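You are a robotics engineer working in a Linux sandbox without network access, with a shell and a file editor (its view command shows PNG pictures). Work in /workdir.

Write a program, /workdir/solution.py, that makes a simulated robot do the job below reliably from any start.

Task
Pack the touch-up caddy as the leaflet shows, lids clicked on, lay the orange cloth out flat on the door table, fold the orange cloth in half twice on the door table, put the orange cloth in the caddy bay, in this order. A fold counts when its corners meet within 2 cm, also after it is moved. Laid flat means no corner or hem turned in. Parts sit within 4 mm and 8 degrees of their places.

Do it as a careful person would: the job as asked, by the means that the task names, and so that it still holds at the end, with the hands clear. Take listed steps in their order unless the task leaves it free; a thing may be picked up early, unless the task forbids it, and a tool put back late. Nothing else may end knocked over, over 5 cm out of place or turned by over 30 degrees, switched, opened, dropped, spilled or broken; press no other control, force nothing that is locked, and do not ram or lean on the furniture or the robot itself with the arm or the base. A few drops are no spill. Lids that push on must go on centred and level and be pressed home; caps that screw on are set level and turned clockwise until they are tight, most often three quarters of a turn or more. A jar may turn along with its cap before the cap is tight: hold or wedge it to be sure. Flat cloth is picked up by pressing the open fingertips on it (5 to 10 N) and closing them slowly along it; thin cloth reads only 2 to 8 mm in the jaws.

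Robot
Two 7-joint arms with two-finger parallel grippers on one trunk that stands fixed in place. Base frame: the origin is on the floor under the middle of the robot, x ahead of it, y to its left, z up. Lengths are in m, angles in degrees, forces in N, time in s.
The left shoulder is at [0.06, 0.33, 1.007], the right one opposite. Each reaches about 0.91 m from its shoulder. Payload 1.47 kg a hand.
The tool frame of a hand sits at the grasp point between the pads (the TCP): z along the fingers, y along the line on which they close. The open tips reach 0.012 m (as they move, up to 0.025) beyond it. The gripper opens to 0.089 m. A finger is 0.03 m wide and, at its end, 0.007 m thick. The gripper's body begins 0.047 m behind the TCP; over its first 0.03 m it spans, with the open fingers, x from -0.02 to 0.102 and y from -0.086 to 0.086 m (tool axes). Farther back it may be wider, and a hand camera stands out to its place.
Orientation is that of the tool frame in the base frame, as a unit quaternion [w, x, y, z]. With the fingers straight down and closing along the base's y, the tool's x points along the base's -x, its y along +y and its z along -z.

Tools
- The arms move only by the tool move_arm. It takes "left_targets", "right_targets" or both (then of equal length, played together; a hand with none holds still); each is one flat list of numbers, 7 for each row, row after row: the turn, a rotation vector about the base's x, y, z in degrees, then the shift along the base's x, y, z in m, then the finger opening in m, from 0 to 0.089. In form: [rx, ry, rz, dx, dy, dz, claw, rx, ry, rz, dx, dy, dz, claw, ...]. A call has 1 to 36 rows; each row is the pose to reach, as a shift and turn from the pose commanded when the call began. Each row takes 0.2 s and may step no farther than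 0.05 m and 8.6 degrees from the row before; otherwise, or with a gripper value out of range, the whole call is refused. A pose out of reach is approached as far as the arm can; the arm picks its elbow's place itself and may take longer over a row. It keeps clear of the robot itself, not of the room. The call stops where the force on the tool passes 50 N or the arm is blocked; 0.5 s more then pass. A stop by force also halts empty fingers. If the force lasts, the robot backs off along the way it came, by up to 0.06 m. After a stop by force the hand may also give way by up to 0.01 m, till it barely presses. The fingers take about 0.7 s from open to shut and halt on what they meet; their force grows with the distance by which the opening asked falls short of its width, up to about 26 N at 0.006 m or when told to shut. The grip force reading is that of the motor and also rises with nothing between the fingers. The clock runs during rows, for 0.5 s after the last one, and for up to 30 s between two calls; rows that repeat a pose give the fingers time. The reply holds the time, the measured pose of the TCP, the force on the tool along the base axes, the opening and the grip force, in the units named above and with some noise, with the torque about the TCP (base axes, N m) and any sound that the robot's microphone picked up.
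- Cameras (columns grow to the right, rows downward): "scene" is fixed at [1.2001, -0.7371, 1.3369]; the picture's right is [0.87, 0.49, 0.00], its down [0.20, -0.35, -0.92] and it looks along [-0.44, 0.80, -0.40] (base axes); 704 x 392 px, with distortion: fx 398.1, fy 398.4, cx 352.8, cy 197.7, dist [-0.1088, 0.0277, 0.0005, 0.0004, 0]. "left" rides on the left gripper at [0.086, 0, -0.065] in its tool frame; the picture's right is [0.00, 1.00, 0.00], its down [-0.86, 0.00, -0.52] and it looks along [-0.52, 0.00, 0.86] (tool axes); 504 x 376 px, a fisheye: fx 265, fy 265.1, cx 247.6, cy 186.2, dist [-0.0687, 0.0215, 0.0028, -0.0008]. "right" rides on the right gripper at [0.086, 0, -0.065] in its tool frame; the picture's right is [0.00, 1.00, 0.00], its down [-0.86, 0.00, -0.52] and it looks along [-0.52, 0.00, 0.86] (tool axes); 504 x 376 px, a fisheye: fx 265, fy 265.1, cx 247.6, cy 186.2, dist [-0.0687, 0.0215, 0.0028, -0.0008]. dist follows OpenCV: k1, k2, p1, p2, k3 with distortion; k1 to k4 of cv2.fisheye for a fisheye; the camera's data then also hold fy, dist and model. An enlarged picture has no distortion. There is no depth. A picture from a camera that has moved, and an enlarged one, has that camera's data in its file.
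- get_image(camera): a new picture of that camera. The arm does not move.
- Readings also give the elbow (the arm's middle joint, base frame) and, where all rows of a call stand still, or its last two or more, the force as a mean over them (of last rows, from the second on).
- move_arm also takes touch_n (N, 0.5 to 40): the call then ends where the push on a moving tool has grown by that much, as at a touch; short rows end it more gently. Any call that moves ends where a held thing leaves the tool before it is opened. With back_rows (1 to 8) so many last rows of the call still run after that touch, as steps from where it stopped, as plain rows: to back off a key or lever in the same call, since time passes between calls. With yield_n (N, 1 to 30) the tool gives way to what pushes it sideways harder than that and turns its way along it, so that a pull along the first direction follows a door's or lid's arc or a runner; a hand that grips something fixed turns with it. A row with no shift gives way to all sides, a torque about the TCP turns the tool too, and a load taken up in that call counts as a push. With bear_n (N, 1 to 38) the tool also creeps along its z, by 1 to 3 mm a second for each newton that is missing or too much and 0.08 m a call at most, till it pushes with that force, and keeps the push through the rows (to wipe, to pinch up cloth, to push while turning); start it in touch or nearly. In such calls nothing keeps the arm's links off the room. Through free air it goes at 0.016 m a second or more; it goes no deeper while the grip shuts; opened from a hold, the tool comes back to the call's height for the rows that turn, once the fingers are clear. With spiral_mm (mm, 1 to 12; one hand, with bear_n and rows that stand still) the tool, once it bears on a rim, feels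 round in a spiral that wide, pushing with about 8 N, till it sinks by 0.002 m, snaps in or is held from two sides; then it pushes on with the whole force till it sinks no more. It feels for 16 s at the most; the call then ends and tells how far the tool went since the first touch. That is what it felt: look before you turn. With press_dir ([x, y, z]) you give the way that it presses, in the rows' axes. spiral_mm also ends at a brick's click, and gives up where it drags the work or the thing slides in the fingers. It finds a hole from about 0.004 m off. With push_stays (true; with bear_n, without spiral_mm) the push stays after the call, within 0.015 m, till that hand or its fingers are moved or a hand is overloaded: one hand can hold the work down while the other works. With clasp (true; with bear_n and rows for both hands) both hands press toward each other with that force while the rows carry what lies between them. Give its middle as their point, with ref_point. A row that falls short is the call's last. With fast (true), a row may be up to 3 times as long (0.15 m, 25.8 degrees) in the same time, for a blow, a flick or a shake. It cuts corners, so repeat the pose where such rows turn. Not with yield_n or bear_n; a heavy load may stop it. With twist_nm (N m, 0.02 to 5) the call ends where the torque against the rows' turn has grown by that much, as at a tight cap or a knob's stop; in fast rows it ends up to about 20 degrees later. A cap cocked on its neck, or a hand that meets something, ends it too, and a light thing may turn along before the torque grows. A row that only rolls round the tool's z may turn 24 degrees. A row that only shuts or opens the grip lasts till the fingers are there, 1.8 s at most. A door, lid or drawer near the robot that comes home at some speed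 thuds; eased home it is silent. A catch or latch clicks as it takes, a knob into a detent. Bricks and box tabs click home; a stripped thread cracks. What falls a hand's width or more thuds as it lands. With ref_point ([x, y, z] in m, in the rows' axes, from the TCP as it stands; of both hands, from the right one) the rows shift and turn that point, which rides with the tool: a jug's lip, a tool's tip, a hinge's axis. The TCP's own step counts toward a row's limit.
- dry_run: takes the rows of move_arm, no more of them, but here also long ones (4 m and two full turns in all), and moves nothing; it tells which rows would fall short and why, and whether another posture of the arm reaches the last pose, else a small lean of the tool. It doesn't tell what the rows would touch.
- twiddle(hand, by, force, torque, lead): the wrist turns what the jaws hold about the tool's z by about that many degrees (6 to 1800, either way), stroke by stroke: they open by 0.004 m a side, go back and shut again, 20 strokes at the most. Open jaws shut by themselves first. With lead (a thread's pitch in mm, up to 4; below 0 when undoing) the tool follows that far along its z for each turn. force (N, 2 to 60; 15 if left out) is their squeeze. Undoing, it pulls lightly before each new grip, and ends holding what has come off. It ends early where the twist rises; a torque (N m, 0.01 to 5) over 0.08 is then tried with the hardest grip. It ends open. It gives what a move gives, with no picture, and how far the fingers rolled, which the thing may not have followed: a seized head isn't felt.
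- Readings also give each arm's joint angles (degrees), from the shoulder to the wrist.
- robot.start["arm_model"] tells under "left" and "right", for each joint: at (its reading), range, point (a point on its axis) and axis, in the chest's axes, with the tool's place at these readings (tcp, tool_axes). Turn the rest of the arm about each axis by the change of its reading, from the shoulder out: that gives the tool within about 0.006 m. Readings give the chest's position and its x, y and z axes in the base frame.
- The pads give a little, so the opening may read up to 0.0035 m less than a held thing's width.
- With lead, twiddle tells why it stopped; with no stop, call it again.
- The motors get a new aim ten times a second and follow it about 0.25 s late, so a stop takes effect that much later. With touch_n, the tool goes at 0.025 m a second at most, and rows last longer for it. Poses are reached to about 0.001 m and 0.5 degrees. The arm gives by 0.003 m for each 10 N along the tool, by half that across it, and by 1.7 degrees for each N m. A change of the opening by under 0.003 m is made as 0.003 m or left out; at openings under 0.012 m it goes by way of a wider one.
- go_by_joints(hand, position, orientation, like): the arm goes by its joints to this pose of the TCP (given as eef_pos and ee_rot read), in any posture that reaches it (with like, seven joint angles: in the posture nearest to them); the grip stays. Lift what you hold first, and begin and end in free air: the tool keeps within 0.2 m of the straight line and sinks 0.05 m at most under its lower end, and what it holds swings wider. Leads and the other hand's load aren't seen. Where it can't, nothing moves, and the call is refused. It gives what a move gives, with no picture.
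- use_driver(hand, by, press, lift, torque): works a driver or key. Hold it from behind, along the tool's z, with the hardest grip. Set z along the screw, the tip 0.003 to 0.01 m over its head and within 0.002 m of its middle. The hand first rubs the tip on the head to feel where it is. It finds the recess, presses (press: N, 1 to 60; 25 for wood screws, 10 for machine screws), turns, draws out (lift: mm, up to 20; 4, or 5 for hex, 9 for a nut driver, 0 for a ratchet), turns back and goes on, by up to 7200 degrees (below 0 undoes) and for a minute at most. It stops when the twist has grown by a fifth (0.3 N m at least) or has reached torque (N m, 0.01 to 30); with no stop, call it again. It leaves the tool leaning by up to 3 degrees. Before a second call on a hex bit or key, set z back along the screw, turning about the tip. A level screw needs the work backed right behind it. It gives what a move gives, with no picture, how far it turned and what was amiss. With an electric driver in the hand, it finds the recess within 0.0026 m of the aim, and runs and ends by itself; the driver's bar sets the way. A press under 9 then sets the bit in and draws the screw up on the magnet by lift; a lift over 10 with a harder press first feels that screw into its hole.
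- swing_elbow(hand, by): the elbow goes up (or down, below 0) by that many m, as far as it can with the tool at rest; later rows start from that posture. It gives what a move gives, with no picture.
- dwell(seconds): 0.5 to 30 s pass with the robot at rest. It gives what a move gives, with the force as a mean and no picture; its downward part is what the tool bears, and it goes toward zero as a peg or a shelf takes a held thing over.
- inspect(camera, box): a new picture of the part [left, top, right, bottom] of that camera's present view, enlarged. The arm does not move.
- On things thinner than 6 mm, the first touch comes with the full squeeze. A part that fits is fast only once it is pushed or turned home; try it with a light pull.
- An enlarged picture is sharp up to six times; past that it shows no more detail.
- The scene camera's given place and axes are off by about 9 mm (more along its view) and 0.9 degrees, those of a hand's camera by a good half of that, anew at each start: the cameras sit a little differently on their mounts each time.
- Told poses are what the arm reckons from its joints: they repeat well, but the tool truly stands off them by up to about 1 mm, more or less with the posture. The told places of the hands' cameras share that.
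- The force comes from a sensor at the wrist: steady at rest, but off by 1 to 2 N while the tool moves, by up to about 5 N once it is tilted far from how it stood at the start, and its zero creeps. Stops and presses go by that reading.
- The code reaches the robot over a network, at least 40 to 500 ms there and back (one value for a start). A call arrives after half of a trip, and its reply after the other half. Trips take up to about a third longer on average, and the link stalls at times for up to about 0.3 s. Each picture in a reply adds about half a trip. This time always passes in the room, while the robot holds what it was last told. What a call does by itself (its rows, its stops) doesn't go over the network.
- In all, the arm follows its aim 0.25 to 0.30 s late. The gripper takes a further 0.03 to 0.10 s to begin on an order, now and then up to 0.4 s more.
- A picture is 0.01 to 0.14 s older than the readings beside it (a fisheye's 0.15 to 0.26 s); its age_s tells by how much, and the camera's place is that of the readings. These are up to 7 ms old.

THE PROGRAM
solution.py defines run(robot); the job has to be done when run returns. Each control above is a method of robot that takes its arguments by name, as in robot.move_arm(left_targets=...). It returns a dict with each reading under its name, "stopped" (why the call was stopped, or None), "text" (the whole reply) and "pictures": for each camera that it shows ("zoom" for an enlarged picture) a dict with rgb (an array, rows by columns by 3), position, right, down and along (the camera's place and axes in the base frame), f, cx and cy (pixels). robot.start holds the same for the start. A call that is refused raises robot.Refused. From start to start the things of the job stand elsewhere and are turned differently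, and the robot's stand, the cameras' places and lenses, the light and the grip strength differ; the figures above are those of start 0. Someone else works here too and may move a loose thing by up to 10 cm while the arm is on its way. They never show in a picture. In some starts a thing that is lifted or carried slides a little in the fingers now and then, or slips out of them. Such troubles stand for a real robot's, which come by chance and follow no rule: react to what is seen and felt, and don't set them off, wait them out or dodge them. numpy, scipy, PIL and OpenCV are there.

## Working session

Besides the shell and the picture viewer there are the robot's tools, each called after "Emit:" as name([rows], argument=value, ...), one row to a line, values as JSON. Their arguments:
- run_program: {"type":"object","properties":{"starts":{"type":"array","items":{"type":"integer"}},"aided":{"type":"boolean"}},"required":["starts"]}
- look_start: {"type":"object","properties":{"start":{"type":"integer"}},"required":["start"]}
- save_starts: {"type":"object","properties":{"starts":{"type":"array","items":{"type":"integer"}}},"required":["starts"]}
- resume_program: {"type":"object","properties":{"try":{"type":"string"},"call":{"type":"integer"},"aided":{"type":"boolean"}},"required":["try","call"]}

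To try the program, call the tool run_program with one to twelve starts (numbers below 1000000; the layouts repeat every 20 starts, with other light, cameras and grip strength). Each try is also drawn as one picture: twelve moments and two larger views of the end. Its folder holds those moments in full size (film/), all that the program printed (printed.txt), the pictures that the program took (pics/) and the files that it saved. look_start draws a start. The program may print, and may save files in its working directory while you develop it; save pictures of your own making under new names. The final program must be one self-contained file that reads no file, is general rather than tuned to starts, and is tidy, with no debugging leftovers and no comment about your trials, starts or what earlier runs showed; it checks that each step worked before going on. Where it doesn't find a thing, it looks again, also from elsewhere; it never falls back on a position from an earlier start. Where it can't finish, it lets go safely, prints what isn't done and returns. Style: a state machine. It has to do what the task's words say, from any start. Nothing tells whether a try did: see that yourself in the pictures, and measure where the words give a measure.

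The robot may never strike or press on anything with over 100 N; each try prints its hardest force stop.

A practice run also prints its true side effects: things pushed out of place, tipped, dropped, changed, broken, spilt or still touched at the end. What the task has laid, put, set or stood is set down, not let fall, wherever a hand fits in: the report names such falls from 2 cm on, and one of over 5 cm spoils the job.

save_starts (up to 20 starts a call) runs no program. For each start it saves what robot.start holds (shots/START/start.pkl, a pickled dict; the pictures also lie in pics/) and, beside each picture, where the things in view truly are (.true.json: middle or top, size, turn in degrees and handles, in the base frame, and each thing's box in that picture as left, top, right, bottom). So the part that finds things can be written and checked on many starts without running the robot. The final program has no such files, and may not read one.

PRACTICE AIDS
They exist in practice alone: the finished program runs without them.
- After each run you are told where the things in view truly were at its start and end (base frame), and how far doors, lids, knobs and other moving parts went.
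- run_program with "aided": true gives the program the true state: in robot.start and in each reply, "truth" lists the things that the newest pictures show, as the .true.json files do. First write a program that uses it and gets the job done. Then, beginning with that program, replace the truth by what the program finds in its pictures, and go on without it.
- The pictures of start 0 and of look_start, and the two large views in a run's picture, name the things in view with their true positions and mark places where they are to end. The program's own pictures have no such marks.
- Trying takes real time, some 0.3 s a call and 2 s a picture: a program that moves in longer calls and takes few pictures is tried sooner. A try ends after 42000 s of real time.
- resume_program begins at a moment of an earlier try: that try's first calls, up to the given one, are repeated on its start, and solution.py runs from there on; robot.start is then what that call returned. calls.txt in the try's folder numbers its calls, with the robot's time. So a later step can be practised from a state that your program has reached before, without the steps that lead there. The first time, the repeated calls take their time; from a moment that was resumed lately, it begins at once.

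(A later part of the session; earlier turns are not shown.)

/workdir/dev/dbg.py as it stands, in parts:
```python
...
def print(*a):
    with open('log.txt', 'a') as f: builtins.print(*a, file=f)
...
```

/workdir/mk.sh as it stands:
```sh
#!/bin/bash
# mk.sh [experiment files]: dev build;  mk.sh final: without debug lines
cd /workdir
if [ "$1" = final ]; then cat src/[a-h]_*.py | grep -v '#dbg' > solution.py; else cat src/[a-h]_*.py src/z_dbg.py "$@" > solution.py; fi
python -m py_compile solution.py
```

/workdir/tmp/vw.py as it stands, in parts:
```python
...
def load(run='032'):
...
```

```bash
cd /workdir; ls runs | grep 033; for s in 112 115 116; do echo "== $s"; grep -E '^(SEE|pinch|taut|stroke|one hand|  !move|ERROR|UNDONE|PACKED|scoop|folded)' runs/033_start$s/log.txt | sed -n '1,200p' | grep -v '^pinch None' | cut -c1-170 | awk '/PACKED/{f=1} f' ; done
```

```text
033_start112
033_start113
033_start114
033_start115
033_start116
033_start117
033_start118
033_start119
033_start120
033_start121
033_start124
033_start126
== 112
PACKED [] 21
SEE 0 find_heap None t 281.2 share 0.259 sides [183. 121. 184. 180.] gaps [29. 15. 41. 15.] 0.26 d [ 88. 102. 128.  71. 203. 178.] z [ 1. 14. 43. 56.]
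one hand [0.774 0.288] 134 26 -90.0
SEE 1 find_heap one hand t 305.0 share 0.390 sides [275. 204. 290. 182.] gaps [24.  6. 50. 88.] 0.38 d [170. 210. 183.  45. 107. 140.] z [2. 1. 1. 1.]
SEE 2 look_at_cloth one hand t 332.4 share 0.387 sides [278. 208. 294. 182.] gaps [30.  6. 56. 90.] 0.38 d [170. 210. 183.  45. 107. 140.] z [2. 1. 1. 1.]
one hand [0.661 0.271] 107 12 0.0
SEE 3 look_at_cloth one hand t 354.7 share 0.734 sides [325. 291. 304. 206.] gaps [ 1. 39. 15. 28.] 0.72 d [144. 237. 243. 296. 377. 225.] z [16.  4.  1.  1.]
taut square True 0.223 0.0022 0.0022
SEE 4 look_at_cloth square t 378.6 share 0.929 sides [322. 277. 296. 302.] gaps [3. 7. 9. 7.] 0.91 d [301. 413. 277. 315. 390. 246.] z [1. 1. 1. 1.]
stroke right [ 0.654 -0.105] 0.006601172750164458 39.31336445255624 (8, 0) True
stroke left [0.686 0.19 ] 0.008526257219472777 -49.25438200203874 (8, 0) True
stroke left [0.386 0.223] 0.006803726424936993 39.35946490762771 (8, 0) True
SEE 5 look_at_cloth square t 407.5 share 0.898 sides [297. 258. 301. 316.] gaps [ 2.  3.  9. 10.] 0.87 d [305. 410. 298. 299. 396. 240.] z [1. 1. 1. 1.]
taut square False 0.221 0.0019 0.0019
SEE 6 look_at_cloth square t 433.0 share 0.884 sides [283. 306. 254. 310.] gaps [ 4.  2.  7. 12.] 0.86 d [310. 416. 295. 303. 395. 243.] z [1. 1. 1. 1.]
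taut square True 0.222 0.0019 0.0022
SEE 7 look_at_cloth square t 457.6 share 0.973 sides [313. 283. 309. 319.] gaps [ 3. 14. 14.  3.] 0.93 d [302. 438. 292. 315. 378. 250.] z [1. 1. 1. 1.]
stroke right [ 0.672 -0.099] 0.014331976578286656 41.086494053045215 (8, 0) True
stroke left [0.706 0.208] 0.014438847647953272 -47.42488648116725 (8, 0) True
SEE 8 look_at_cloth square t 477.5 share 0.916 sides [308. 289. 287. 303.] gaps [7. 7. 7. 3.] 0.88 d [294. 446. 289. 313. 358. 249.] z [2. 1. 1. 1.]
stroke right [ 0.396 -0.094] 0.006990205326976574 -46.44434224503618 (8, 0) True
stroke right [ 0.685 -0.077] 0.007290685060191214 41.84229810643831 (8, 0) True
stroke left [0.731 0.207] 0.006908151681079378 -49.87296274141852 (8, 0) True
SEE 9 look_at_cloth square t 506.3 share 0.911 sides [301. 298. 289. 296.] gaps [ 9. 19.  8.  3.] 0.89 d [291. 445. 284. 313. 347. 244.] z [2. 1. 1. 1.]
taut square True 0.206 0.0019 0.0019
SEE 10 look_at_cloth square t 530.2 share 0.949 sides [307. 322. 305. 279.] gaps [ 8.  3. 26.  0.] 0.92 d [302. 426. 275. 315. 380. 254.] z [4. 2. 1. 1.]
stroke left [0.389 0.227] 0.007622427029971306 43.54119218821671 (8, 0) True
stroke right [ 0.697 -0.076] 0.025634940720703898 47.49511824797469 (8, 0) True
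SEE 11 look_at_cloth square t 551.2 share 0.887 sides [297. 277. 294. 310.] gaps [ 4.  1. 45.  4.] 0.86 d [298. 400. 276. 277. 361. 232.] z [1. 2. 1. 1.]
one hand [0.723 0.175] 112 13 0.0
SEE 12 look_at_cloth one hand t 573.7 share 0.876 sides [295. 282. 292. 306.] gaps [ 4.  1. 44. 15.] 0.85 d [290. 388. 265. 278. 363. 233.] z [2. 1. 1. 1.]
taut square True 0.218 0.0022 0.0037
SEE 13 look_at_cloth square t 598.0 share 0.965 sides [312. 303. 305. 307.] gaps [ 5. 47.  7.  2.] 0.94 d [302. 426. 251. 308. 354. 254.] z [3. 1. 1. 1.]
stroke right [ 0.687 -0.111] 0.04701506441804209 43.91868630656904 (8, 0) True
stroke left [0.69  0.194] 0.007329455945657946 -46.05945114750699 (8, 0) True
SEE 14 look_at_cloth square t 617.6 share 0.892 sides [311. 288. 284. 295.] gaps [13. 26.  5.  3.] 0.87 d [291. 445. 245. 307. 314. 254.] z [2. 1. 1. 1.]
taut square True 0.222 0.0019 0.0022
SEE 15 look_at_cloth square t 645.4 share 1.006 sides [313. 314. 307. 305.] gaps [4. 8. 0. 6.] 0.97 d [311. 444. 309. 310. 436. 314.] z [1. 1. 1. 1.]
stroke right [ 0.694 -0.104] 0.007970066597651645 44.902389636973794 (8, 0) True
SEE 16 look_at_cloth square t 657.2 share 0.935 sides [313. 312. 283. 282.] gaps [9. 4. 5. 0.] 0.91 d [310. 446. 315. 291. 415. 303.] z [1. 1. 1. 1.]
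taut square False 0.206 0.0019 0.0019
SEE 17 look_at_cloth square t 682.5 share 0.994 sides [309. 313. 309. 303.] gaps [ 4.  3. 10.  2.] 0.96 d [312. 420. 312. 309. 438. 280.] z [1. 1. 1. 1.]
stroke right [ 0.738 -0.095] 0.010438031469199558 46.197588556537994 (8, 8) True
SEE 18 look_at_cloth square t 693.3 share 0.885 sides [320. 318. 266. 260.] gaps [17.  2.  3.  4.] 0.86 d [309. 423. 314. 288. 402. 259.] z [1. 1. 1. 1.]
taut square True 0.239 0.0022 0.0019
SEE 19 look_at_cloth square t 716.8 share 0.989 sides [310. 314. 312. 295.] gaps [5. 1. 2. 8.] 0.96 d [298. 431. 299. 314. 436. 314.] z [1. 1. 2. 3.]
stroke left [0.396 0.198] 0.007568280541703791 43.61107366679508 (8, 0) True
SEE 20 look_at_cloth square t 729.5 share 0.876 sides [259. 265. 317. 325.] gaps [ 0.  4. 17.  2.] 0.86 d [269. 427. 267. 315. 395. 314.] z [1. 1. 2. 2.]
one hand [0.669 0.203] 95 2 0.0
SEE 21 look_at_cloth one hand t 752.5 share 0.527 sides [272. 349. 216. 385.] gaps [  3.  68. 123.  91.] 0.52 d [122. 107. 212. 144. 331. 230.] z [ 4.  1. 20.  3.]
taut diagonal True 0.317 0.0019 0.0037
SEE 22 look_at_cloth diagonal t 776.0 share 0.610 sides [305. 300. 355. 301.] gaps [175.  76.   4.   5.] 0.61 d [175. 198. 178. 301. 350. 253.] z [ 1.  2.  4. 17.]
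taut hem False 0.223 0.0022 0.0019
SEE 23 look_at_cloth hem t 802.1 share 1.001 sides [307. 314. 312. 306.] gaps [7. 3. 7. 2.] 0.97 d [302. 436. 301. 312. 434. 315.] z [3. 1. 3. 1.]
stroke right [ 0.418 -0.09 ] 0.00669236201119029 -49.46227231233189 (8, 0) True
stroke left [0.751 0.201] 0.006786718292649778 -48.18201973688991 (8, 8) True
SEE 24 look_at_cloth hem t 814.2 share 0.932 sides [288. 286. 308. 308.] gaps [ 6.  5. 14.  4.] 0.91 d [305. 414. 295. 305. 440. 304.] z [3. 1. 3. 1.]
taut square False 0.19 0.0019 0.0019
SEE 25 look_at_cloth square t 840.3 share 0.972 sides [290. 307. 314. 307.] gaps [ 8.  6. 10.  5.] 0.94 d [310. 431. 308. 303. 433. 301.] z [4. 1. 4. 1.]
stroke left [0.43  0.212] 0.0077221473194874985 43.345191095623676 (8, 0) True
stroke right [ 0.741 -0.104] 0.009534836112559422 45.61664286336236 (8, 8) True
SEE 26 look_at_cloth square t 859.5 share 0.882 sides [263. 274. 315. 316.] gaps [ 3.  3. 18.  9.] 0.86 d [280. 414. 308. 274. 412. 308.] z [2. 3. 4. 1.]
taut square True 0.206 0.0019 0.0019
SEE 27 look_at_cloth square t 882.5 share 0.994 sides [311. 311. 312. 304.] gaps [ 3.  8.  4. 27.] 0.97 d [295. 440. 309. 291. 414. 313.] z [2. 1. 4. 1.]
stroke right [ 0.697 -0.097] 0.007684666184954285 44.6244660822361 (8, 0) True
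stroke left [0.386 0.222] 0.02729210655095486 44.02256274512632 (8, 0) True
SEE 28 look_at_cloth square t 901.1 share 0.835 sides [255. 264. 305. 311.] gaps [ 0.  5. 10.  6.] 0.81 d [278. 425. 300. 270. 386. 301.] z [2. 6. 4. 1.]
taut square False 0.224 0.0019 0.0019
SEE 29 look_at_cloth square t 927.7 share 0.960 sides [310. 308. 289. 310.] gaps [ 1.  2. 19.  8.] 0.94 d [308. 440. 281. 312. 409. 301.] z [3. 8. 1. 1.]
stroke right [ 0.735 -0.092] 0.01946629685244681 46.478612228851375 (8, 8) True
  !move 932.5 {'right': array([-55.,  52., -20.]), 'left': array([  1.,  -0., -28.])} ['row 4 (left hand): the force on the tool passed its limit at 50 N (the readings ar
stroke left [0.735 0.219] 0.007714634494116516 -41.51691850154202 (8, 0) True
SEE 30 look_at_cloth square t 946.8 share 0.914 sides [279. 311. 311. 287.] gaps [ 0. 11. 10. 11.] 0.89 d [308. 448. 296. 292. 391. 294.] z [3. 8. 1. 1.]
stroke right [ 0.442 -0.119] 0.010880855408471187 -40.79689117019046 (8, 0) True
stroke right [ 0.749 -0.066] 0.010019046453409794 51.64714199293849 (8, 16) True
stroke left [0.731 0.22 ] 0.011297172749729141 -40.021257793552905 (8, 0) True
SEE 31 look_at_cloth square t 976.9 share 0.929 sides [287. 301. 311. 293.] gaps [ 2.  8.  7. 10.] 0.89 d [307. 449. 303. 296. 403. 299.] z [3. 8. 1. 1.]
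  !move 984.5 {'left': array([-0.,  0.,  1.]), 'right': array([ 0., -0.,  1.])} ['row 16 (right hand): the held thing left the tool; the commanded pose is now the measure
pinch stopped in row 16 (right hand): the held thing left the tool; the commanded pose is now the measured one [([0.744, -0.063], -66, 28, 0.0019), ([0.496, -0.103], -81,
SEE 32 look_at_cloth None t 992.0 share 0.958 sides [299. 305. 310. 293.] gaps [1. 4. 7. 9.] 0.92 d [308. 448. 297. 309. 409. 301.] z [2. 8. 1. 1.]
stroke right [ 0.781 -0.078] 0.0066853123748267336 52.31310202497167 (12, 20) True
stroke left [0.761 0.214] 0.008963843381039494 -40.0094559173136 (8, 8) True
SEE 33 look_at_cloth None t 1003.2 share 0.882 sides [308. 312. 273. 275.] gaps [40.  2. 18.  7.] 0.86 d [271. 411. 248. 268. 360. 305.] z [4. 1. 1. 1.]
taut square True 0.205 0.0019 0.0019
SEE 34 look_at_cloth square t 1025.5 share 0.979 sides [303. 306. 310. 310.] gaps [20.  1. 11.  6.] 0.95 d [276. 431. 309. 277. 397. 312.] z [2. 1. 1. 1.]
stroke left [0.355 0.226] 0.020187947832991517 48.59759819314036 (8, 0) True
stroke right [ 0.69  -0.068] 0.010956948070133497 48.98433694580052 (8, 0) True
SEE 35 look_at_cloth square t 1038.6 share 0.906 sides [294. 300. 301. 295.] gaps [ 0. 22.  5. 25.] 0.87 d [264. 402. 295. 273. 398. 300.] z [1. 1. 1. 1.]
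SEE 36 look_at_cloth square t 1052.8 share 0.922 sides [296. 294. 301. 306.] gaps [26.  1. 19.  5.] 0.89 d [264. 410. 296. 280. 398. 304.] z [1. 1. 1. 1.]
stroke left [0.4   0.198] 0.025711715767609025 47.20064593184665 (8, 0) True
stroke right [ 0.729 -0.11 ] 0.019000226895612177 46.47993319778209 (8, 4) True
SEE 37 look_at_cloth square t 1072.2 share 0.916 sides [290. 300. 299. 309.] gaps [27.  0. 23.  5.] 0.89 d [271. 406. 291. 264. 391. 304.] z [2. 1. 1. 1.]
SEE 38 look_at_cloth square t 1087.6 share 0.939 sides [299. 298. 298. 310.] gaps [28.  0. 17.  6.] 0.91 d [270. 419. 295. 272. 391. 311.] z [1. 1. 1. 1.]
stroke left [0.439 0.149] 0.028194347994407797 50.365311830504766 (8, 0) True
stroke right [ 0.779 -0.139] 0.01697541207278568 49.13826670073365 (8, 16) True
SEE 39 look_at_cloth square t 1099.9 share 0.876 sides [272. 273. 307. 318.] gaps [27.  0. 25.  7.] 0.85 d [251. 411. 298. 254. 371. 309.] z [1. 3. 1. 1.]
one hand [ 0.767 -0.125] 89 10 -44.99999999999997
  !move 1116.7 {'left': array([ 1., -1.,  5.])} []
  !move 1120.0 {'left': array([-2.,  0., -5.])} []
SEE 40 look_at_cloth one hand t 1125.2 share 0.459 sides [217. 304. 206. 262.] gaps [105.  47.   0.  18.] 0.45 d [ 92.  16. 155.  78. 242. 168.] z [ 1. 21.  4. 32.]
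one hand [0.613 0.003] 129 36 0.0
SEE 41 look_at_cloth one hand t 1147.8 share 0.546 sides [235. 323. 223. 387.] gaps [  6.  18. 149.  58.] 0.53 d [281.  20. 122. 267. 401. 138.] z [ 3. 18.  8.  1.]
one hand [0.609 0.201] 98 2 0.0
SEE 42 look_at_cloth one hand t 1170.7 share 0.573 sides [207. 340. 204. 458.] gaps [130.  32.  58.  39.] 0.56 d [193.  53. 272. 147. 399. 279.] z [ 0. 23.  8.  1.]
taut diagonal True 0.354 0.0022 0.0019
SEE 43 look_at_cloth diagonal t 1192.9 share 0.439 sides [451. 127. 320. 123.] gaps [36. 17. 15. 19.] 0.44 d [223. 158. 267. 215. 427. 219.] z [ 1. 19. 26.  1.]
taut hem False 0.19 0.0022 0.0022
SEE 44 look_at_cloth hem t 1217.5 share 0.434 sides [411. 178. 227. 161.] gaps [39. 15. 55. 13.] 0.43 d [223. 149. 264. 151. 374. 223.] z [ 1. 19.  9.  1.]
ERROR Traceback (most recent call last):
UNDONE ['laying the cloth flat', 'folding the cloth twice', 'putting the cloth in the bay', 'putting the leaflet back'] 1217.5 155
== 115
PACKED ['packing the black lid', 'packing the walnut marker'] 53
SEE 0 find_heap None t 794.7 share 0.211 sides [197. 154. 201. 145.] gaps [15. 86. 12. 14.] 0.21 d [ 98.  96. 142.  68. 232. 197.] z [ 1. 16. 46. 34.]
one hand [0.694 0.393] 96 9 -90.0
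SEE 1 find_heap one hand t 819.3 share 0.325 sides [113. 232. 145. 285.] gaps [13. 35. 29.  3.] 0.32 d [124. 157. 178. 258. 271.  29.] z [7. 9. 2. 7.]
SEE 2 look_at_cloth one hand t 849.5 share 0.324 sides [113. 227. 143. 289.] gaps [ 9. 32. 26.  8.] 0.32 d [124. 157. 178. 258. 271.  29.] z [7. 9. 2. 7.]
one hand [0.615 0.394] 103 9 0.0
SEE 3 look_at_cloth one hand t 877.4 share 0.224 sides [167. 162. 138. 179.] gaps [41.  4. 29.  9.] 0.23 d [ 56. 156. 161. 102. 122. 143.] z [ 3.  0.  1. 15.]
one hand [0.629 0.482] 64 24 0.0
SEE 4 look_at_cloth one hand t 903.3 share 0.212 sides [231.  95. 162. 132.] gaps [15. 15. 15. 38.] 0.21 d [ 54.  50. 166.  74. 119. 188.] z [ 1.  1. 33.  5.]
one hand [0.567 0.176] 108 9 45.00000000000003
SEE 5 look_at_cloth one hand t 930.2 share 0.211 sides [202. 136. 243. 133.] gaps [14. 47. 73. 15.] 0.21 d [ 59.  60. 184. 102. 141. 191.] z [ 1.  2. 31.  1.]
one hand [0.61  0.147] 108 13 -45.0
SEE 6 look_at_cloth one hand t 954.3 share 0.431 sides [385. 187. 246. 128.] gaps [41. 36. 17. 16.] 0.44 d [117. 138. 251. 167. 368. 289.] z [ 9. 11.  1.  1.]
taut diagonal True 0.363 0.0101 0.0023
SEE 7 look_at_cloth diagonal t 980.2 share 0.469 sides [397. 208. 251. 221.] gaps [ 28. 131.   5.  15.] 0.47 d [297.  68. 234. 232. 400. 267.] z [1. 4. 1. 1.]
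taut hem False 0.222 0.0021 0.0021
SEE 8 look_at_cloth hem t 1006.0 share 0.495 sides [227. 405. 219. 273.] gaps [ 15.  15. 146.  15.] 0.5 d [308.  57. 263. 254. 405. 284.] z [ 1.  8.  2. 29.]
taut diagonal True 0.352 0.0036 0.0021
SEE 9 look_at_cloth diagonal t 1033.1 share 0.493 sides [433. 204. 233. 253.] gaps [ 30. 133.   4.  15.] 0.49 d [298.  63. 262. 238. 404. 288.] z [1. 1. 2. 1.]
taut hem False 0.223 0.0023 0.0021
SEE 10 look_at_cloth hem t 1060.4 share 0.500 sides [298. 287. 316. 287.] gaps [195.  15.   7.  15.] 0.5 d [311.  58. 268. 256. 408. 288.] z [1. 7. 2. 4.]
taut diagonal True 0.353 0.0032 0.0027
SEE 11 look_at_cloth diagonal t 1087.0 share 0.486 sides [414. 214. 242. 256.] gaps [ 23. 144.   2.  15.] 0.48 d [303.  49. 261. 255. 415. 276.] z [11.  8.  5.  1.]
taut hem False 0.222 0.0027 0.0021
SEE 12 look_at_cloth hem t 1112.1 share 0.498 sides [284. 310. 272. 315.] gaps [ 20. 191.  15.   4.] 0.5 d [310.  46. 268. 264. 413. 275.] z [5. 7. 5. 9.]
taut diagonal True 0.375 0.0084 0.0023
SEE 13 look_at_cloth diagonal t 1137.4 share 0.468 sides [208. 428. 208. 428.] gaps [ 15.  15. 144. 142.] 0.47 d [299.  43. 281. 258. 433. 300.] z [8. 3. 8. 1.]
taut hem False 0.222 0.0027 0.0021
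SEE 14 look_at_cloth hem t 1163.2 share 0.492 sides [298. 293. 313. 292.] gaps [205.  15.   4.  15.] 0.5 d [311.  45. 282. 267. 422. 297.] z [ 4.  6.  5. 12.]
taut diagonal True 0.383 0.0021 0.0032
SEE 15 look_at_cloth diagonal t 1190.1 share 0.477 sides [425. 214. 240. 263.] gaps [ 15. 148.   0.  15.] 0.48 d [304.  41. 267. 264. 420. 279.] z [6. 2. 5. 1.]
taut hem False 0.223 0.0027 0.0021
SEE 16 look_at_cloth hem t 1215.7 share 0.492 sides [301. 284. 310. 291.] gaps [198.  15.   2.  16.] 0.5 d [309.  43. 266. 267. 405. 276.] z [3. 5. 8. 8.]
taut diagonal True 0.362 0.0032 0.0023
SEE 17 look_at_cloth diagonal t 1241.0 share 0.479 sides [320. 286. 305. 278.] gaps [206.  15.   0.  15.] 0.48 d [303.  45. 269. 259. 421. 281.] z [5. 6. 6. 1.]
taut hem False 0.221 0.0023 0.0021
SEE 18 look_at_cloth hem t 1266.1 share 0.492 sides [307. 285. 315. 294.] gaps [199.  15.   4.  17.] 0.5 d [309.  46. 276. 264. 414. 289.] z [ 4.  7.  3. 16.]
taut diagonal True 0.362 0.0032 0.0027
SEE 19 look_at_cloth diagonal t 1293.3 share 0.469 sides [233. 406. 214. 243.] gaps [ 15.  15. 137.  15.] 0.47 d [289.  41. 262. 249. 395. 273.] z [8. 1. 5. 7.]
taut hem False 0.195 0.0023 0.0027
SEE 20 look_at_cloth hem t 1320.8 share 0.490 sides [291. 305. 285. 306.] gaps [ 18. 196.  25.   4.] 0.49 d [303.  37. 268. 267. 385. 273.] z [5. 4. 6. 7.]
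UNDONE ['packing the black lid', 'packing the walnut marker', 'laying the cloth flat', 'folding the cloth twice', 'putting the cloth in the bay', 'putting the leaflet bac
== 116
PACKED [] 38
SEE 0 find_heap None t 560.0 share 0.199 sides [198. 124. 111. 141.] gaps [15. 15. 15. 39.] 0.21 d [ 82. 119.  84.  78. 125. 110.] z [ 1. 14. 29. 54.]
one hand [0.625 0.452] 109 18 -90.0
SEE 1 find_heap one hand t 584.2 share 0.296 sides [104. 241. 164. 197.] gaps [20. 20. 11. 15.] 0.3 d [249. 229.  56. 112. 265. 224.] z [ 1.  4. 15. 29.]
SEE 2 look_at_cloth one hand t 611.8 share 0.308 sides [110. 263. 175. 195.] gaps [20. 42. 10. 20.] 0.3 d [249. 229.  56. 112. 265. 224.] z [ 1.  4. 15. 29.]
one hand [0.644 0.439] 99 8 0.0
SEE 3 look_at_cloth one hand t 636.6 share 0.377 sides [377. 178. 420. 178.] gaps [130.  15.  56. 102.] 0.37 d [225.  49. 241. 201. 379. 216.] z [5. 1. 1. 3.]
taut diagonal False 0.331 0.0022 0.0022
SEE 4 look_at_cloth diagonal t 661.7 share 0.482 sides [267. 200. 404. 231.] gaps [129.  16.   5.   3.] 0.47 d [224.  58. 307. 265. 404. 261.] z [4. 1. 1. 4.]
taut hem True 0.22 0.0079 0.0032
SEE 5 look_at_cloth hem t 686.6 share 0.452 sides [205. 222. 252. 395.] gaps [114.  11.  28.  13.] 0.46 d [221.  57. 289. 270. 382. 254.] z [0. 2. 1. 4.]
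taut diagonal False 0.323 0.0032 0.0025
SEE 6 look_at_cloth diagonal t 714.0 share 0.484 sides [207. 415. 207. 415.] gaps [130. 136.  23.  24.] 0.48 d [229.  71. 305. 287. 415. 254.] z [ 2. 11.  1.  2.]
taut hem True 0.207 0.0022 0.0022
SEE 7 look_at_cloth hem t 739.3 share 0.828 sides [265. 263. 303. 309.] gaps [17. 13. 11.  6.] 0.81 d [302. 403. 208. 288. 364. 290.] z [ 6. 11.  2. 11.]
  !move 745.8 {'left': array([ 0.,  0., 70.]), 'right': array([ -0., -12.,  73.])} ['right hand out of reach, approached as far as the arm can: row 18 (row 18: the arm wo
SEE 8 look_at_cloth None t 755.2 share 0.827 sides [266. 262. 302. 309.] gaps [16. 13. 12.  6.] 0.81 d [302. 403. 208. 288. 364. 290.] z [ 6. 11.  2. 11.]
taut square True 0.247 0.0022 0.0022
SEE 9 look_at_cloth square t 787.6 share 0.970 sides [314. 290. 307. 318.] gaps [ 0. 26.  5. 14.] 0.95 d [303. 380. 302. 256. 422. 277.] z [3. 1. 1. 1.]
stroke right [ 0.375 -0.038] 0.02597663799527033 -45.65841475157782 (8, 0) True
stroke left [0.685 0.276] 0.014218446902827824 -43.61326198322749 (8, 0) True
SEE 10 look_at_cloth square t 805.4 share 0.896 sides [295. 300. 289. 288.] gaps [24.  3.  8.  2.] 0.87 d [294. 407. 288. 270. 394. 282.] z [2. 5. 1. 1.]
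taut square False 0.224 0.0022 0.0022
SEE 11 look_at_cloth square t 831.8 share 1.015 sides [312. 304. 311. 319.] gaps [0. 5. 4. 6.] 0.99 d [311. 446. 313. 310. 436. 313.] z [1. 6. 1. 2.]
folded 0.0022 0.0022
SEE 13 check_first_fold None t 860.2 share 0.519 sides [155. 309. 157. 324.] gaps [2. 0. 7. 6.] 0.5 d [ 14. 321. 316. 311. 306.   6.] z [ 1. 10.  1.  1.]
  !move 867.6 {'left': array([ 2., -0.,  3.]), 'right': array([3., 1., 4.])} []
  !move 874.9 {'left': array([-2.,  1., -3.]), 'right': array([-3., -1., -4.])} []
scoop None [(0.0022, array([0.5, 0.7, 0.4])), (0.0025, array([-0.7,  0. ,  2. ]))]
folded 0.0022 0.0025
SEE 19 check_second_fold None t 895.0 share 0.277 sides [156. 157. 164. 179.] gaps [ 4.  4. 18.  1.] 0.27 d [ 8. 27. 10. 34. 14. 22.] z [1. 5. 4. 6.]
SEE 20 look_at_cloth None t 896.3 share 0.277 sides [156. 156. 164. 179.] gaps [ 3.  4. 19.  2.] 0.27 d [ 8. 27. 10. 34. 14. 22.] z [1. 5. 4. 6.]
one hand [0.408 0.258] 97 2 45.0
SEE 21 look_at_cloth one hand t 920.7 share 0.229 sides [114. 159. 163. 166.] gaps [ 3.  7. 13. 15.] 0.23 d [38. 47.  9. 22. 44. 50.] z [1. 1. 1. 6.]
one hand [0.54  0.176] 98 3 0.0
SEE 22 look_at_cloth one hand t 943.6 share 0.301 sides [104. 251. 152. 287.] gaps [25. 25.  1. 25.] 0.31 d [ 15. 266. 212. 280. 226.  54.] z [1. 7. 2. 3.]
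one hand [0.517 0.191] 99 8 0.0
SEE 23 look_at_cloth one hand t 966.0 share 0.358 sides [167. 273. 201. 266.] gaps [79. 43.  2. 44.] 0.36 d [ 57. 191. 171. 246. 227.  55.] z [1. 1. 3. 4.]
one hand [0.526 0.099] 102 7 0.0
SEE 24 look_at_cloth one hand t 990.8 share 0.295 sides [151. 293. 147. 280.] gaps [ 9. 24. 90. 17.] 0.3 d [ 20. 122. 173. 131. 188.  78.] z [3. 7. 8. 8.]
one hand [0.626 0.199] 109 12 0.0
SEE 25 look_at_cloth one hand t 1013.6 share 0.414 sides [389. 167. 348. 128.] gaps [55. 65. 21. 39.] 0.42 d [274. 404. 240. 136.  85. 173.] z [ 9. 16.  3.  2.]
taut diagonal True 0.354 0.0022 0.0014
SEE 26 look_at_cloth diagonal t 1038.3 share 0.439 sides [442. 177. 277. 241.] gaps [ 15. 122.  27.  15.] 0.44 d [230. 439. 263. 289.  43. 266.] z [14.  8.  2. 32.]
taut hem False 0.204 0.0029 0.0022
SEE 27 look_at_cloth hem t 1062.3 share 0.452 sides [177. 389. 245. 123.] gaps [14. 15. 15. 38.] 0.45 d [246. 373. 273. 288.  49. 265.] z [29.  1.  1. 32.]
taut diagonal True 0.356 0.0022 0.0014
SEE 28 look_at_cloth diagonal t 1087.9 share 0.420 sides [381. 172. 245. 217.] gaps [ 15. 122.   8.  15.] 0.42 d [262. 355. 257. 257.  63. 195.] z [1. 4. 1. 8.]
taut hem False 0.173 0.0029 0.0022
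SEE 29 look_at_cloth hem t 1113.7 share 0.608 sides [290. 202. 319. 198.] gaps [10. 37.  1.  2.] 0.6 d [169. 375. 233. 282. 172. 144.] z [ 1.  1.  1. 16.]
taut diagonal True 0.364 0.0047 0.0022
SEE 30 look_at_cloth diagonal t 1137.5 share 0.443 sides [187. 418. 187. 418.] gaps [ 15.  15. 128. 138.] 0.44 d [267. 422. 214. 260.  53. 283.] z [1. 2. 9. 1.]
taut hem False 0.192 0.0022 0.0022
SEE 31 look_at_cloth hem t 1164.5 share 0.883 sides [313. 314. 266. 271.] gaps [17.  7.  0.  5.] 0.84 d [269. 425. 286. 297. 395. 311.] z [1. 4. 1. 1.]
taut square True 0.223 0.0022 0.0022
SEE 32 look_at_cloth square t 1187.3 share 0.950 sides [308. 290. 296. 312.] gaps [ 5. 15.  7.  6.] 0.92 d [302. 440. 306. 287. 410. 307.] z [1. 4. 1. 1.]
stroke right [ 0.398 -0.035] 0.015 -42.471197205684575 (8, 0) True
stroke right [ 0.694 -0.022] 0.006789699918568696 46.68304986183921 (8, 4) True
SEE 33 look_at_cloth square t 1207.8 share 0.937 sides [297. 303. 296. 299.] gaps [8. 8. 6. 4.] 0.9 d [289. 418. 306. 294. 428. 307.] z [1. 5. 1. 1.]
stroke left [0.384 0.248] 0.007552889587537772 48.12668079270662 (8, 0) True
stroke right [ 0.417 -0.054] 0.008419976659830958 -40.5904772520999 (8, 0) True
SEE 34 look_at_cloth square t 1228.9 share 0.921 sides [301. 285. 291. 307.] gaps [ 7. 10.  6.  6.] 0.89 d [303. 448. 306. 296. 401. 298.] z [1. 5. 1. 1.]
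UNDONE ['laying the cloth flat', 'folding the cloth twice', 'putting the cloth in the bay', 'putting the leaflet back'] 1228.9 158
```

```bash
cd /workdir; cat dev/rows.py dev/sheet.py; python dev/sheet.py 7 270 $(ls runs/033_start112/see*.png | sed -n 4,38p)
```

```text
import sys,glob,cv2,numpy as np
run,w,sl=sys.argv[1],int(sys.argv[2]),sys.argv[3]; h=int(w*0.86); rows=[]
for s in sys.argv[4:]:
    fs=eval('sorted(glob.glob("runs/%s_start%s/see*.png"))[%s]'%(run,s,sl)); ims=[cv2.resize(cv2.imread(f),(w,h),interpolation=cv2.INTER_AREA) for f in fs]
    for i,f in zip(ims,fs): cv2.putText(i,s+'.'+f[-6:-4],(2,12),0,0.45,(0,255,255))
    rows.append(np.hstack(ims) if ims else np.zeros((h,w,3),np.uint8))
W=max(r.shape[1] for r in rows); cv2.imwrite('tmp/z.png',np.vstack([np.pad(r,((0,0),(0,W-r.shape[1]),(0,0))) for r in rows]))
import sys,glob
from PIL import Image, ImageDraw
def sheet(fs,out='/workdir/tmp/z.png',cols=3,w=504,h=None):
    ims=[Image.open(f).convert('RGB') for f in fs]
    ims=[im.resize((w,int(im.height*w/im.width)),Image.LANCZOS) if im.width!=w else im for im in ims]
    rows=[ims[i:i+cols] for i in range(0,len(ims),cols)]
    H=sum(max(i.height for i in r) for r in rows)
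    W=Image.new('RGB',(w*min(cols,len(ims)),H)); y=0;k=0
    for r in rows:
        for j,im in enumerate(r):
            W.paste(im,(j*w,y)); ImageDraw.Draw(W).text((j*w+3,y+2),fs[k].split('/')[-1][:-4],fill=(255,255,0)); k+=1
        y+=max(i.height for i in r)
    W.save(out)
if __name__=='__main__':
    cols=int(sys.argv[1]); w=int(sys.argv[2]); sheet(sys.argv[3:],cols=cols,w=w)
```

View /workdir/tmp/z.png

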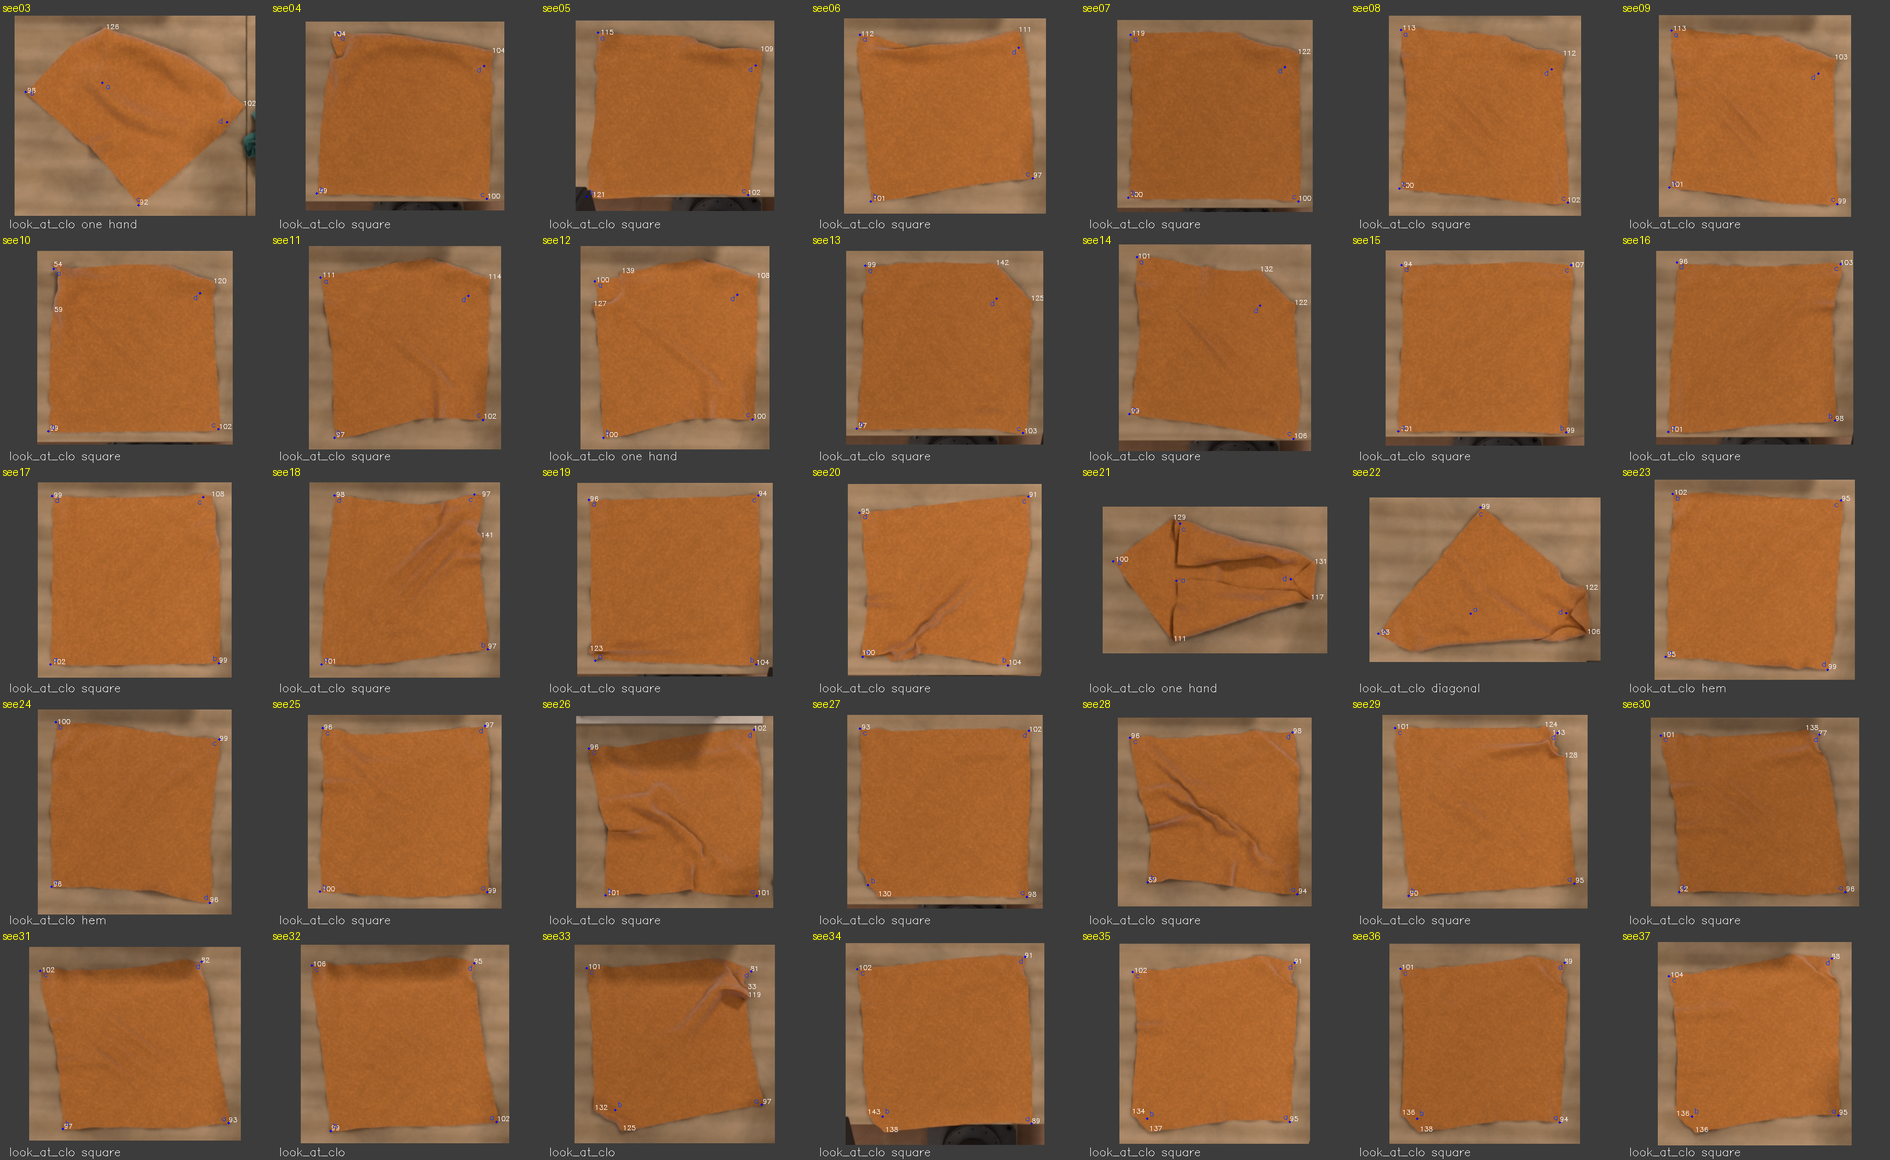

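```bash
cd /workdir; cat > tmp/lg.py <<'E'
import sys,re
run=sys.argv[1]
for s in sys.argv[2:]:
    print('==',s); on=False; out=[]
    for l in open(f'/workdir/runs/{run}_start{s}/log.txt'):
        if l.startswith('SEE'):
            m=re.match(r'SEE (\d+) (\S+) (.*?) t (\S+) share (\S+) sides \[(.*?)\] gaps \[(.*?)\] (\S+) d \[(.*?)\]',l)
            d=sorted(float(x) for x in m[9].split()); g=max(float(x) for x in m[7].split())
            out.append(f"[{m[1]}:{float(m[5]):.2f} g{g:.0f}"+(f" e{d[0]:.0f}/{d[4]:.0f}" if float(m[5])>.8 else f" F{d[5]:.0f}" if 'second' in m[2] or 'bay' in m[2] else '')+"]")
        elif l.startswith('taut'): p=l.split(); out.append(p[1][:4]+p[2][0]+p[3][1:])
        elif l.startswith('stroke'): out.append('s')
        elif l.startswith('one hand'): out.append('1h')
        elif l.startswith('folded'): out.append('FOLD')
        elif l.startswith('stowed'): out.append('STOW')
        elif l.startswith('pinch') and (not l.startswith('pinch None') or re.search(r', 0\.000\d?\)|, 0\.0\)',l)): out.append('xP')
        elif l.startswith('  !move') and ("['" in l): out.append('!('+l.split("['")[1][:45]+')')
        elif l.startswith(('ERROR','PACKED')): out.append(l[:8].strip()); 
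        if l.startswith('PACKED'): out=[]
    print(' '.join(out))
E
python tmp/lg.py 033 113 114 117 118 119 120 121 124 126
```

```text
== 113
[0:0.28 g22] 1h [1:0.40 g84] [2:0.40 g81] 1h [3:0.49 g136] diagT.32 [4:0.71 g168] squaF.239 [5:0.99 g8 e302/426] s s [6:0.95 g10 e299/411] squaF.225 [7:0.97 g15 e292/419] s s [8:0.94 g13 e295/409] squaF.222 [9:0.99 g10 e304/428] s s [10:0.97 g11 e295/422] squaF.222 [11:1.02 g6 e307/437] FOLD [13:0.53 g11] FOLD [19:0.27 g9 F23] STOW [25:0.25 g3 F17]
== 114
[0:0.32 g43] 1h [1:0.56 g99] [2:0.56 g99] 1h [3:0.63 g147] hemF.224 [4:1.01 g11 e306/428] s s [5:0.95 g10 e293/409] squaF.223 [6:1.02 g4 e310/439] FOLD [8:0.52 g5] FOLD [14:0.27 g6 F16] STOW [20:0.26 g6 F11]
== 117
[0:0.30 g26] 1h [1:0.48 g25] [2:0.50 g26] 1h [3:0.39 g76] diagF.328 [4:0.51 g187] hemT.191 [5:0.84 g27 e204/328] squaT.223 [6:0.99 g26 e277/400] s [7:0.93 g34 e262/396] squaT.22 [8:0.98 g29 e271/382] s s [9:0.93 g25 e265/399] s s [10:0.94 g37 e264/391] squaF.222 [11:1.01 g14 e301/428] s s [12:0.92 g18 e287/406] squaF.223 [13:1.01 g11 e306/434] s [14:0.92 g27 e282/402] 1h [15:0.49 g126] hemF.174 [16:0.99 g15 e287/390] s s s [17:0.96 g10 e289/385] s s s [18:0.94 g18 e286/410] squaF.222 [19:1.00 g15 e294/404] s s s [20:0.93 g19 e277/393] squaF.207 [21:0.88 g19 e191/371] squaF.225 [22:0.98 g17 e287/403] s s [23:0.42 g23] 1h [24:0.57 g48]
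== 118
[0:0.28 g34] 1h [1:0.34 g90] [2:0.34 g90] 1h [3:0.56 g36] diagF.326 [4:0.64 g177] hemT.205 [5:0.97 g24 e279/371] s s [6:0.80 g16 e235/344] squaF.191 [7:1.01 g25 e279/394] s s [8:0.94 g36 e272/400] squaF.209 [9:0.99 g17 e287/415] s s !(row 3 (right hand): the force on the tool pas) ERROR Tr
== 119
[0:0.29 g19] 1h [1:0.40 g101] [2:0.41 g101] 1h [3:0.41 g48] diagT.306 [4:0.62 g164] hemF.227 [5:0.99 g6 e301/433] FOLD [7:0.51 g6] FOLD [13:0.26 g5 F16] STOW [19:0.26 g4 F16]
== 120
[0:0.28 g19] [1:0.28 g19] 1h [2:0.61 g139] diagF.364 [3:0.58 g192] hemT.205 [4:0.98 g26 e290/414] s s [5:0.49 g15] 1h [6:0.31 g50] xP [7:0.32 g58] diagT.349 [8:0.39 g120] hemF.193 [9:0.85 g23 e250/376] squaT.226 [10:0.99 g22 e283/395] s s [11:0.91 g8 e287/395] s s [12:0.92 g8 e290/399] squaF.221 [13:0.98 g9 e274/411] s s [14:0.93 g13 e288/403] squaT.212 [15:0.98 g15 e290/405] s s s [16:0.92 g8 e296/401] s s [17:0.92 g7 e296/395] squaF.222 [18:1.00 g7 e305/428] s [19:0.92 g7 e284/400] 1h [20:0.31 g82] xP [21:0.31 g85] diagT.351 [22:0.49 g146] hemF.222 [23:0.52 g145] diagT.363 [24:0.51 g152] hemF.221 [25:0.76 g12] squaT.214 [26:0.82 g24 e149/310] squaT.222 [27:0.95 g14 e280/418] s [28:0.89 g15 e271/396] squaF.238 [29:1.00 g15 e290/431] s [30:0.94 g11 e289/407] s s [31:0.91 g6 e292/401] squaT.221 [32:0.99 g13 e294/407] s s [33:0.95 g14 e295/416] 1h [34:0.45 g52] diagT.295 [35:0.47 g139] hemT.211 [36:0.47 g126]
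== 121
[0:0.20 g18] 1h [1:0.33 g42] [2:0.33 g34] 1h [3:0.56 g46] diagF.368 !(row 19 (right hand): the held thing left the ) [4:0.44 g173] hemT.225 [5:0.98 g9 e293/425] s s [6:0.91 g12 e293/399] squaF.207 [7:1.00 g8 e300/433] s s [8:0.90 g11 e283/398] squaT.225 [9:0.93 g22 e242/353] s s s [10:0.66 g7] hemF.222 [11:1.01 g10 e308/430] s s [12:0.93 g13 e298/406] squaF.223 [13:0.99 g9 e304/431] s s [14:0.92 g11 e285/407] squaF.223 [15:1.00 g8 e309/437] s [16:0.93 g13 e290/412] 1h [17:0.47 g60] diagT.301 [18:0.46 g96] hemT.223 [19:0.48 g105] diagT.269 [20:0.49 g99] hemF.157 [21:0.92 g36 e189/310] s s s s [22:0.88 g30 e211/310] squaF.228 [23:0.99 g7 e300/428] s ERROR Tr
== 124
[0:0.29 g40] 1h [1:0.47 g85] [2:0.45 g85] 1h [3:0.53 g164] hemT.209 [4:0.89 g15 e236/380] !(right hand out of reach, approached as far as) [5:0.89 g15 e236/380] !(right hand out of reach, approached as far as) [6:0.89 g15 e236/380] squaT.224 [7:0.95 g23 e236/384] s s s s [8:0.94 g15 e289/415] s [9:0.94 g15 e296/404] squaF.224 [10:1.01 g14 e295/421] s [11:0.94 g12 e289/410] squaF.208 [12:1.02 g10 e305/438] s [13:0.94 g14 e291/409] squaF.208 [14:1.01 g10 e299/434] s [15:0.95 g15 e285/412] 1h [16:0.73 g108] squaF.225 [17:0.99 g11 e295/424] s s [18:0.94 g14 e290/407] squaF.223 [19:1.01 g5 e305/432] FOLD [21:0.53 g18] [22:0.53 g18] diagT.275 [23:0.66 g169] hemT.243 [24:0.65 g163] 1h [25:0.55 g103] diagT.364 [26:0.55 g203] hemF.223 [27:1.01 g9 e304/435] s [28:0.93 g40 e292/413] squaF.222 [29:1.01 g11 e306/436] s [30:0.93 g9 e292/409] squaF.207 [31:0.98 g15 e297/418] s s s [32:0.94 g9 e294/408] s s [33:0.90 g10 e284/394] 1h [34:0.40 g55]
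== 126
[0:0.21 g20] 1h [1:0.36 g131] [2:0.37 g129] 1h [3:0.52 g41] diagF.332 [4:0.56 g145] hemT.208 [5:0.95 g25 e262/381] s s s [6:0.92 g25 e267/368] squaT.222 [7:0.95 g11 e257/396] s s [8:0.93 g15 e281/411] squaF.222 [9:0.98 g7 e281/414] s [10:0.92 g21 e284/411] squaF.195 [11:0.96 g9 e299/428] s s s [12:0.95 g11 e293/414] squaF.207 [13:0.99 g5 e297/433] FOLD [15:0.52 g18] [16:0.52 g18] hemF.226 [17:0.52 g22] diagT.272 [18:0.40 g25] hemT.201 [19:0.43 g37] 1h [20:0.55 g48] diagF.368 [21:0.60 g186] hemT.222 [22:0.91 g24 e232/357] s s [23:0.94 g26 e252/376]
```

```bash
cd /workdir; cat tmp/mock.py; ./mk.sh; cp solution.py tmp/sol.py; python - <<'E'
import json,glob
f=sorted(glob.glob('/workdir/shots/3/pics/*true.json'))
for x in f[:3]:
    d=json.load(open(x))
    for t in (d if isinstance(d,list) else d.get('things',[])):
        if 'cloth' in t['name']: print(t); break
E
```

```text
import sys,glob,pickle; sys.path.insert(0,'/workdir/tmp')
import sol
from sol import *
class Robot:
    class Refused(Exception): pass
    def __init__(s):
        s.pose={a:[np.array([.42,y,1.17]),tool(0,30),.089] for a,y in (('left',.4),('right',-.3))}; s.start=s.reply(); s.rows=0
    def reply(s):
        r={'stopped':None,'text':'','time_s':0}
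        for a,(p,R,w) in s.pose.items():
            x,y,z,q=Rot.from_matrix(R).as_quat(); r.update({a+'_ee_rot':[q,x,y,z],a+'_eef_pos':p,a+'_width':max(w,.003),a+'_contact_force':[0,0,0],a+'_joint angles':[0]*7})
        return r
    def move_arm(s,left_targets=None,right_targets=None,**o):
        for a,t in (('left',left_targets),('right',right_targets)):
            if t: r=np.array(t).reshape(-1,7)[-1]; p,R,_=s.pose[a]; s.pose[a]=[p+r[3:6],Rot.from_rotvec(r[:3],degrees=True).as_matrix()@R,r[6]]
        s.rows+=len(left_targets or right_targets)//7; return s.reply()
def outlines(pat):
    for f in sorted(glob.glob('/workdir/runs/%s/outlines.pkl'%pat)):
        h=open(f,'rb')
        while True:
            try: d=pickle.load(h)
            except EOFError: break
            plan=Map.__new__(Map); plan.cell=.001; plan.origin=d['origin']; plan.rgb=d['rgb'].astype(np.float32); r,c=np.indices(plan.rgb.shape[:2]); plan.grid=plan.xy(np.dstack([c,r])); plan.seen=cv2.erode((plan.rgb.max(2)>0).astype(np.uint8),np.ones((7,7),np.uint8))>0
            d['id']='%s/%d'%(f.split('/')[-2],d['n']); d['o']=Outline(plan,cloth_mask(plan,d['wood'])); yield d
def job():
    j=Job(Robot()); j.rack=np.array([.655,.68,0.]); j.standing.home=np.array([.49,.075,0]); j.standing.pose=np.array([.925,.09,0]); return j
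if __name__=='__main__':
    log=[]; sol.dbg=lambda *a:log.append(a); sol.dbg_move=sol.dbg_near=sol.dbg_shot=sol.dbg_save=lambda *a:None; sol.table_edge=lambda *a:.37; n=Counter()
    for d in outlines('030_*'):
        o=d['o']; j=job(); F=j.folding; F.outline=o; F.see=lambda *a:o; F.last=d['last']; F.eye.look=lambda *a:None
        st=F.look_at_cloth(); n[st.__name__]+=1; log.clear(); st()
        if st.__name__=='stroke_corners': print(d['id'],[(a[1],round(a[3]*1e3),a[5],a[6]) for a in log])
        if st.__name__=='fold_first': F.take_overhang({F.left:np.array([.4,.15]),F.right:np.array([.4,.03])}); F.take_overhang({F.left:np.array([.4,.1])}); F.stow()
    print(n)
{'name': 'orange cloth', 'centre': [0.733, 0.427, 0.899], 'corners': [[0.62, 0.453, 0.892], [0.638, 0.309, 0.881], [0.823, 0.402, 0.881], [0.779, 0.505, 0.886]], 'top_z': 0.95, 'own_corners': [[0.759, 0.375, 0.881], [0.823, 0.455, 0.882], [0.754, 0.511, 0.887], [0.638, 0.309, 0.881]], 'lies_open': 0.32, 'box': [178, 237, 270, 307]}
{'name': 'orange cloth', 'centre': [0.733, 0.427, 0.899], 'corners': [[0.62, 0.453, 0.892], [0.638, 0.309, 0.881], [0.823, 0.402, 0.881], [0.779, 0.505, 0.886]], 'top_z': 0.95, 'own_corners': [[0.759, 0.375, 0.881], [0.823, 0.455, 0.882], [0.754, 0.511, 0.887], [0.638, 0.309, 0.881]], 'lies_open': 0.32}
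{'name': 'orange cloth', 'centre': [0.733, 0.427, 0.899], 'corners': [[0.62, 0.453, 0.892], [0.638, 0.309, 0.881], [0.823, 0.402, 0.881], [0.779, 0.505, 0.886]], 'top_z': 0.95, 'own_corners': [[0.759, 0.375, 0.881], [0.823, 0.455, 0.882], [0.754, 0.511, 0.887], [0.638, 0.309, 0.881]], 'lies_open': 0.32, 'box': [315, 226, 401, 301]}
```

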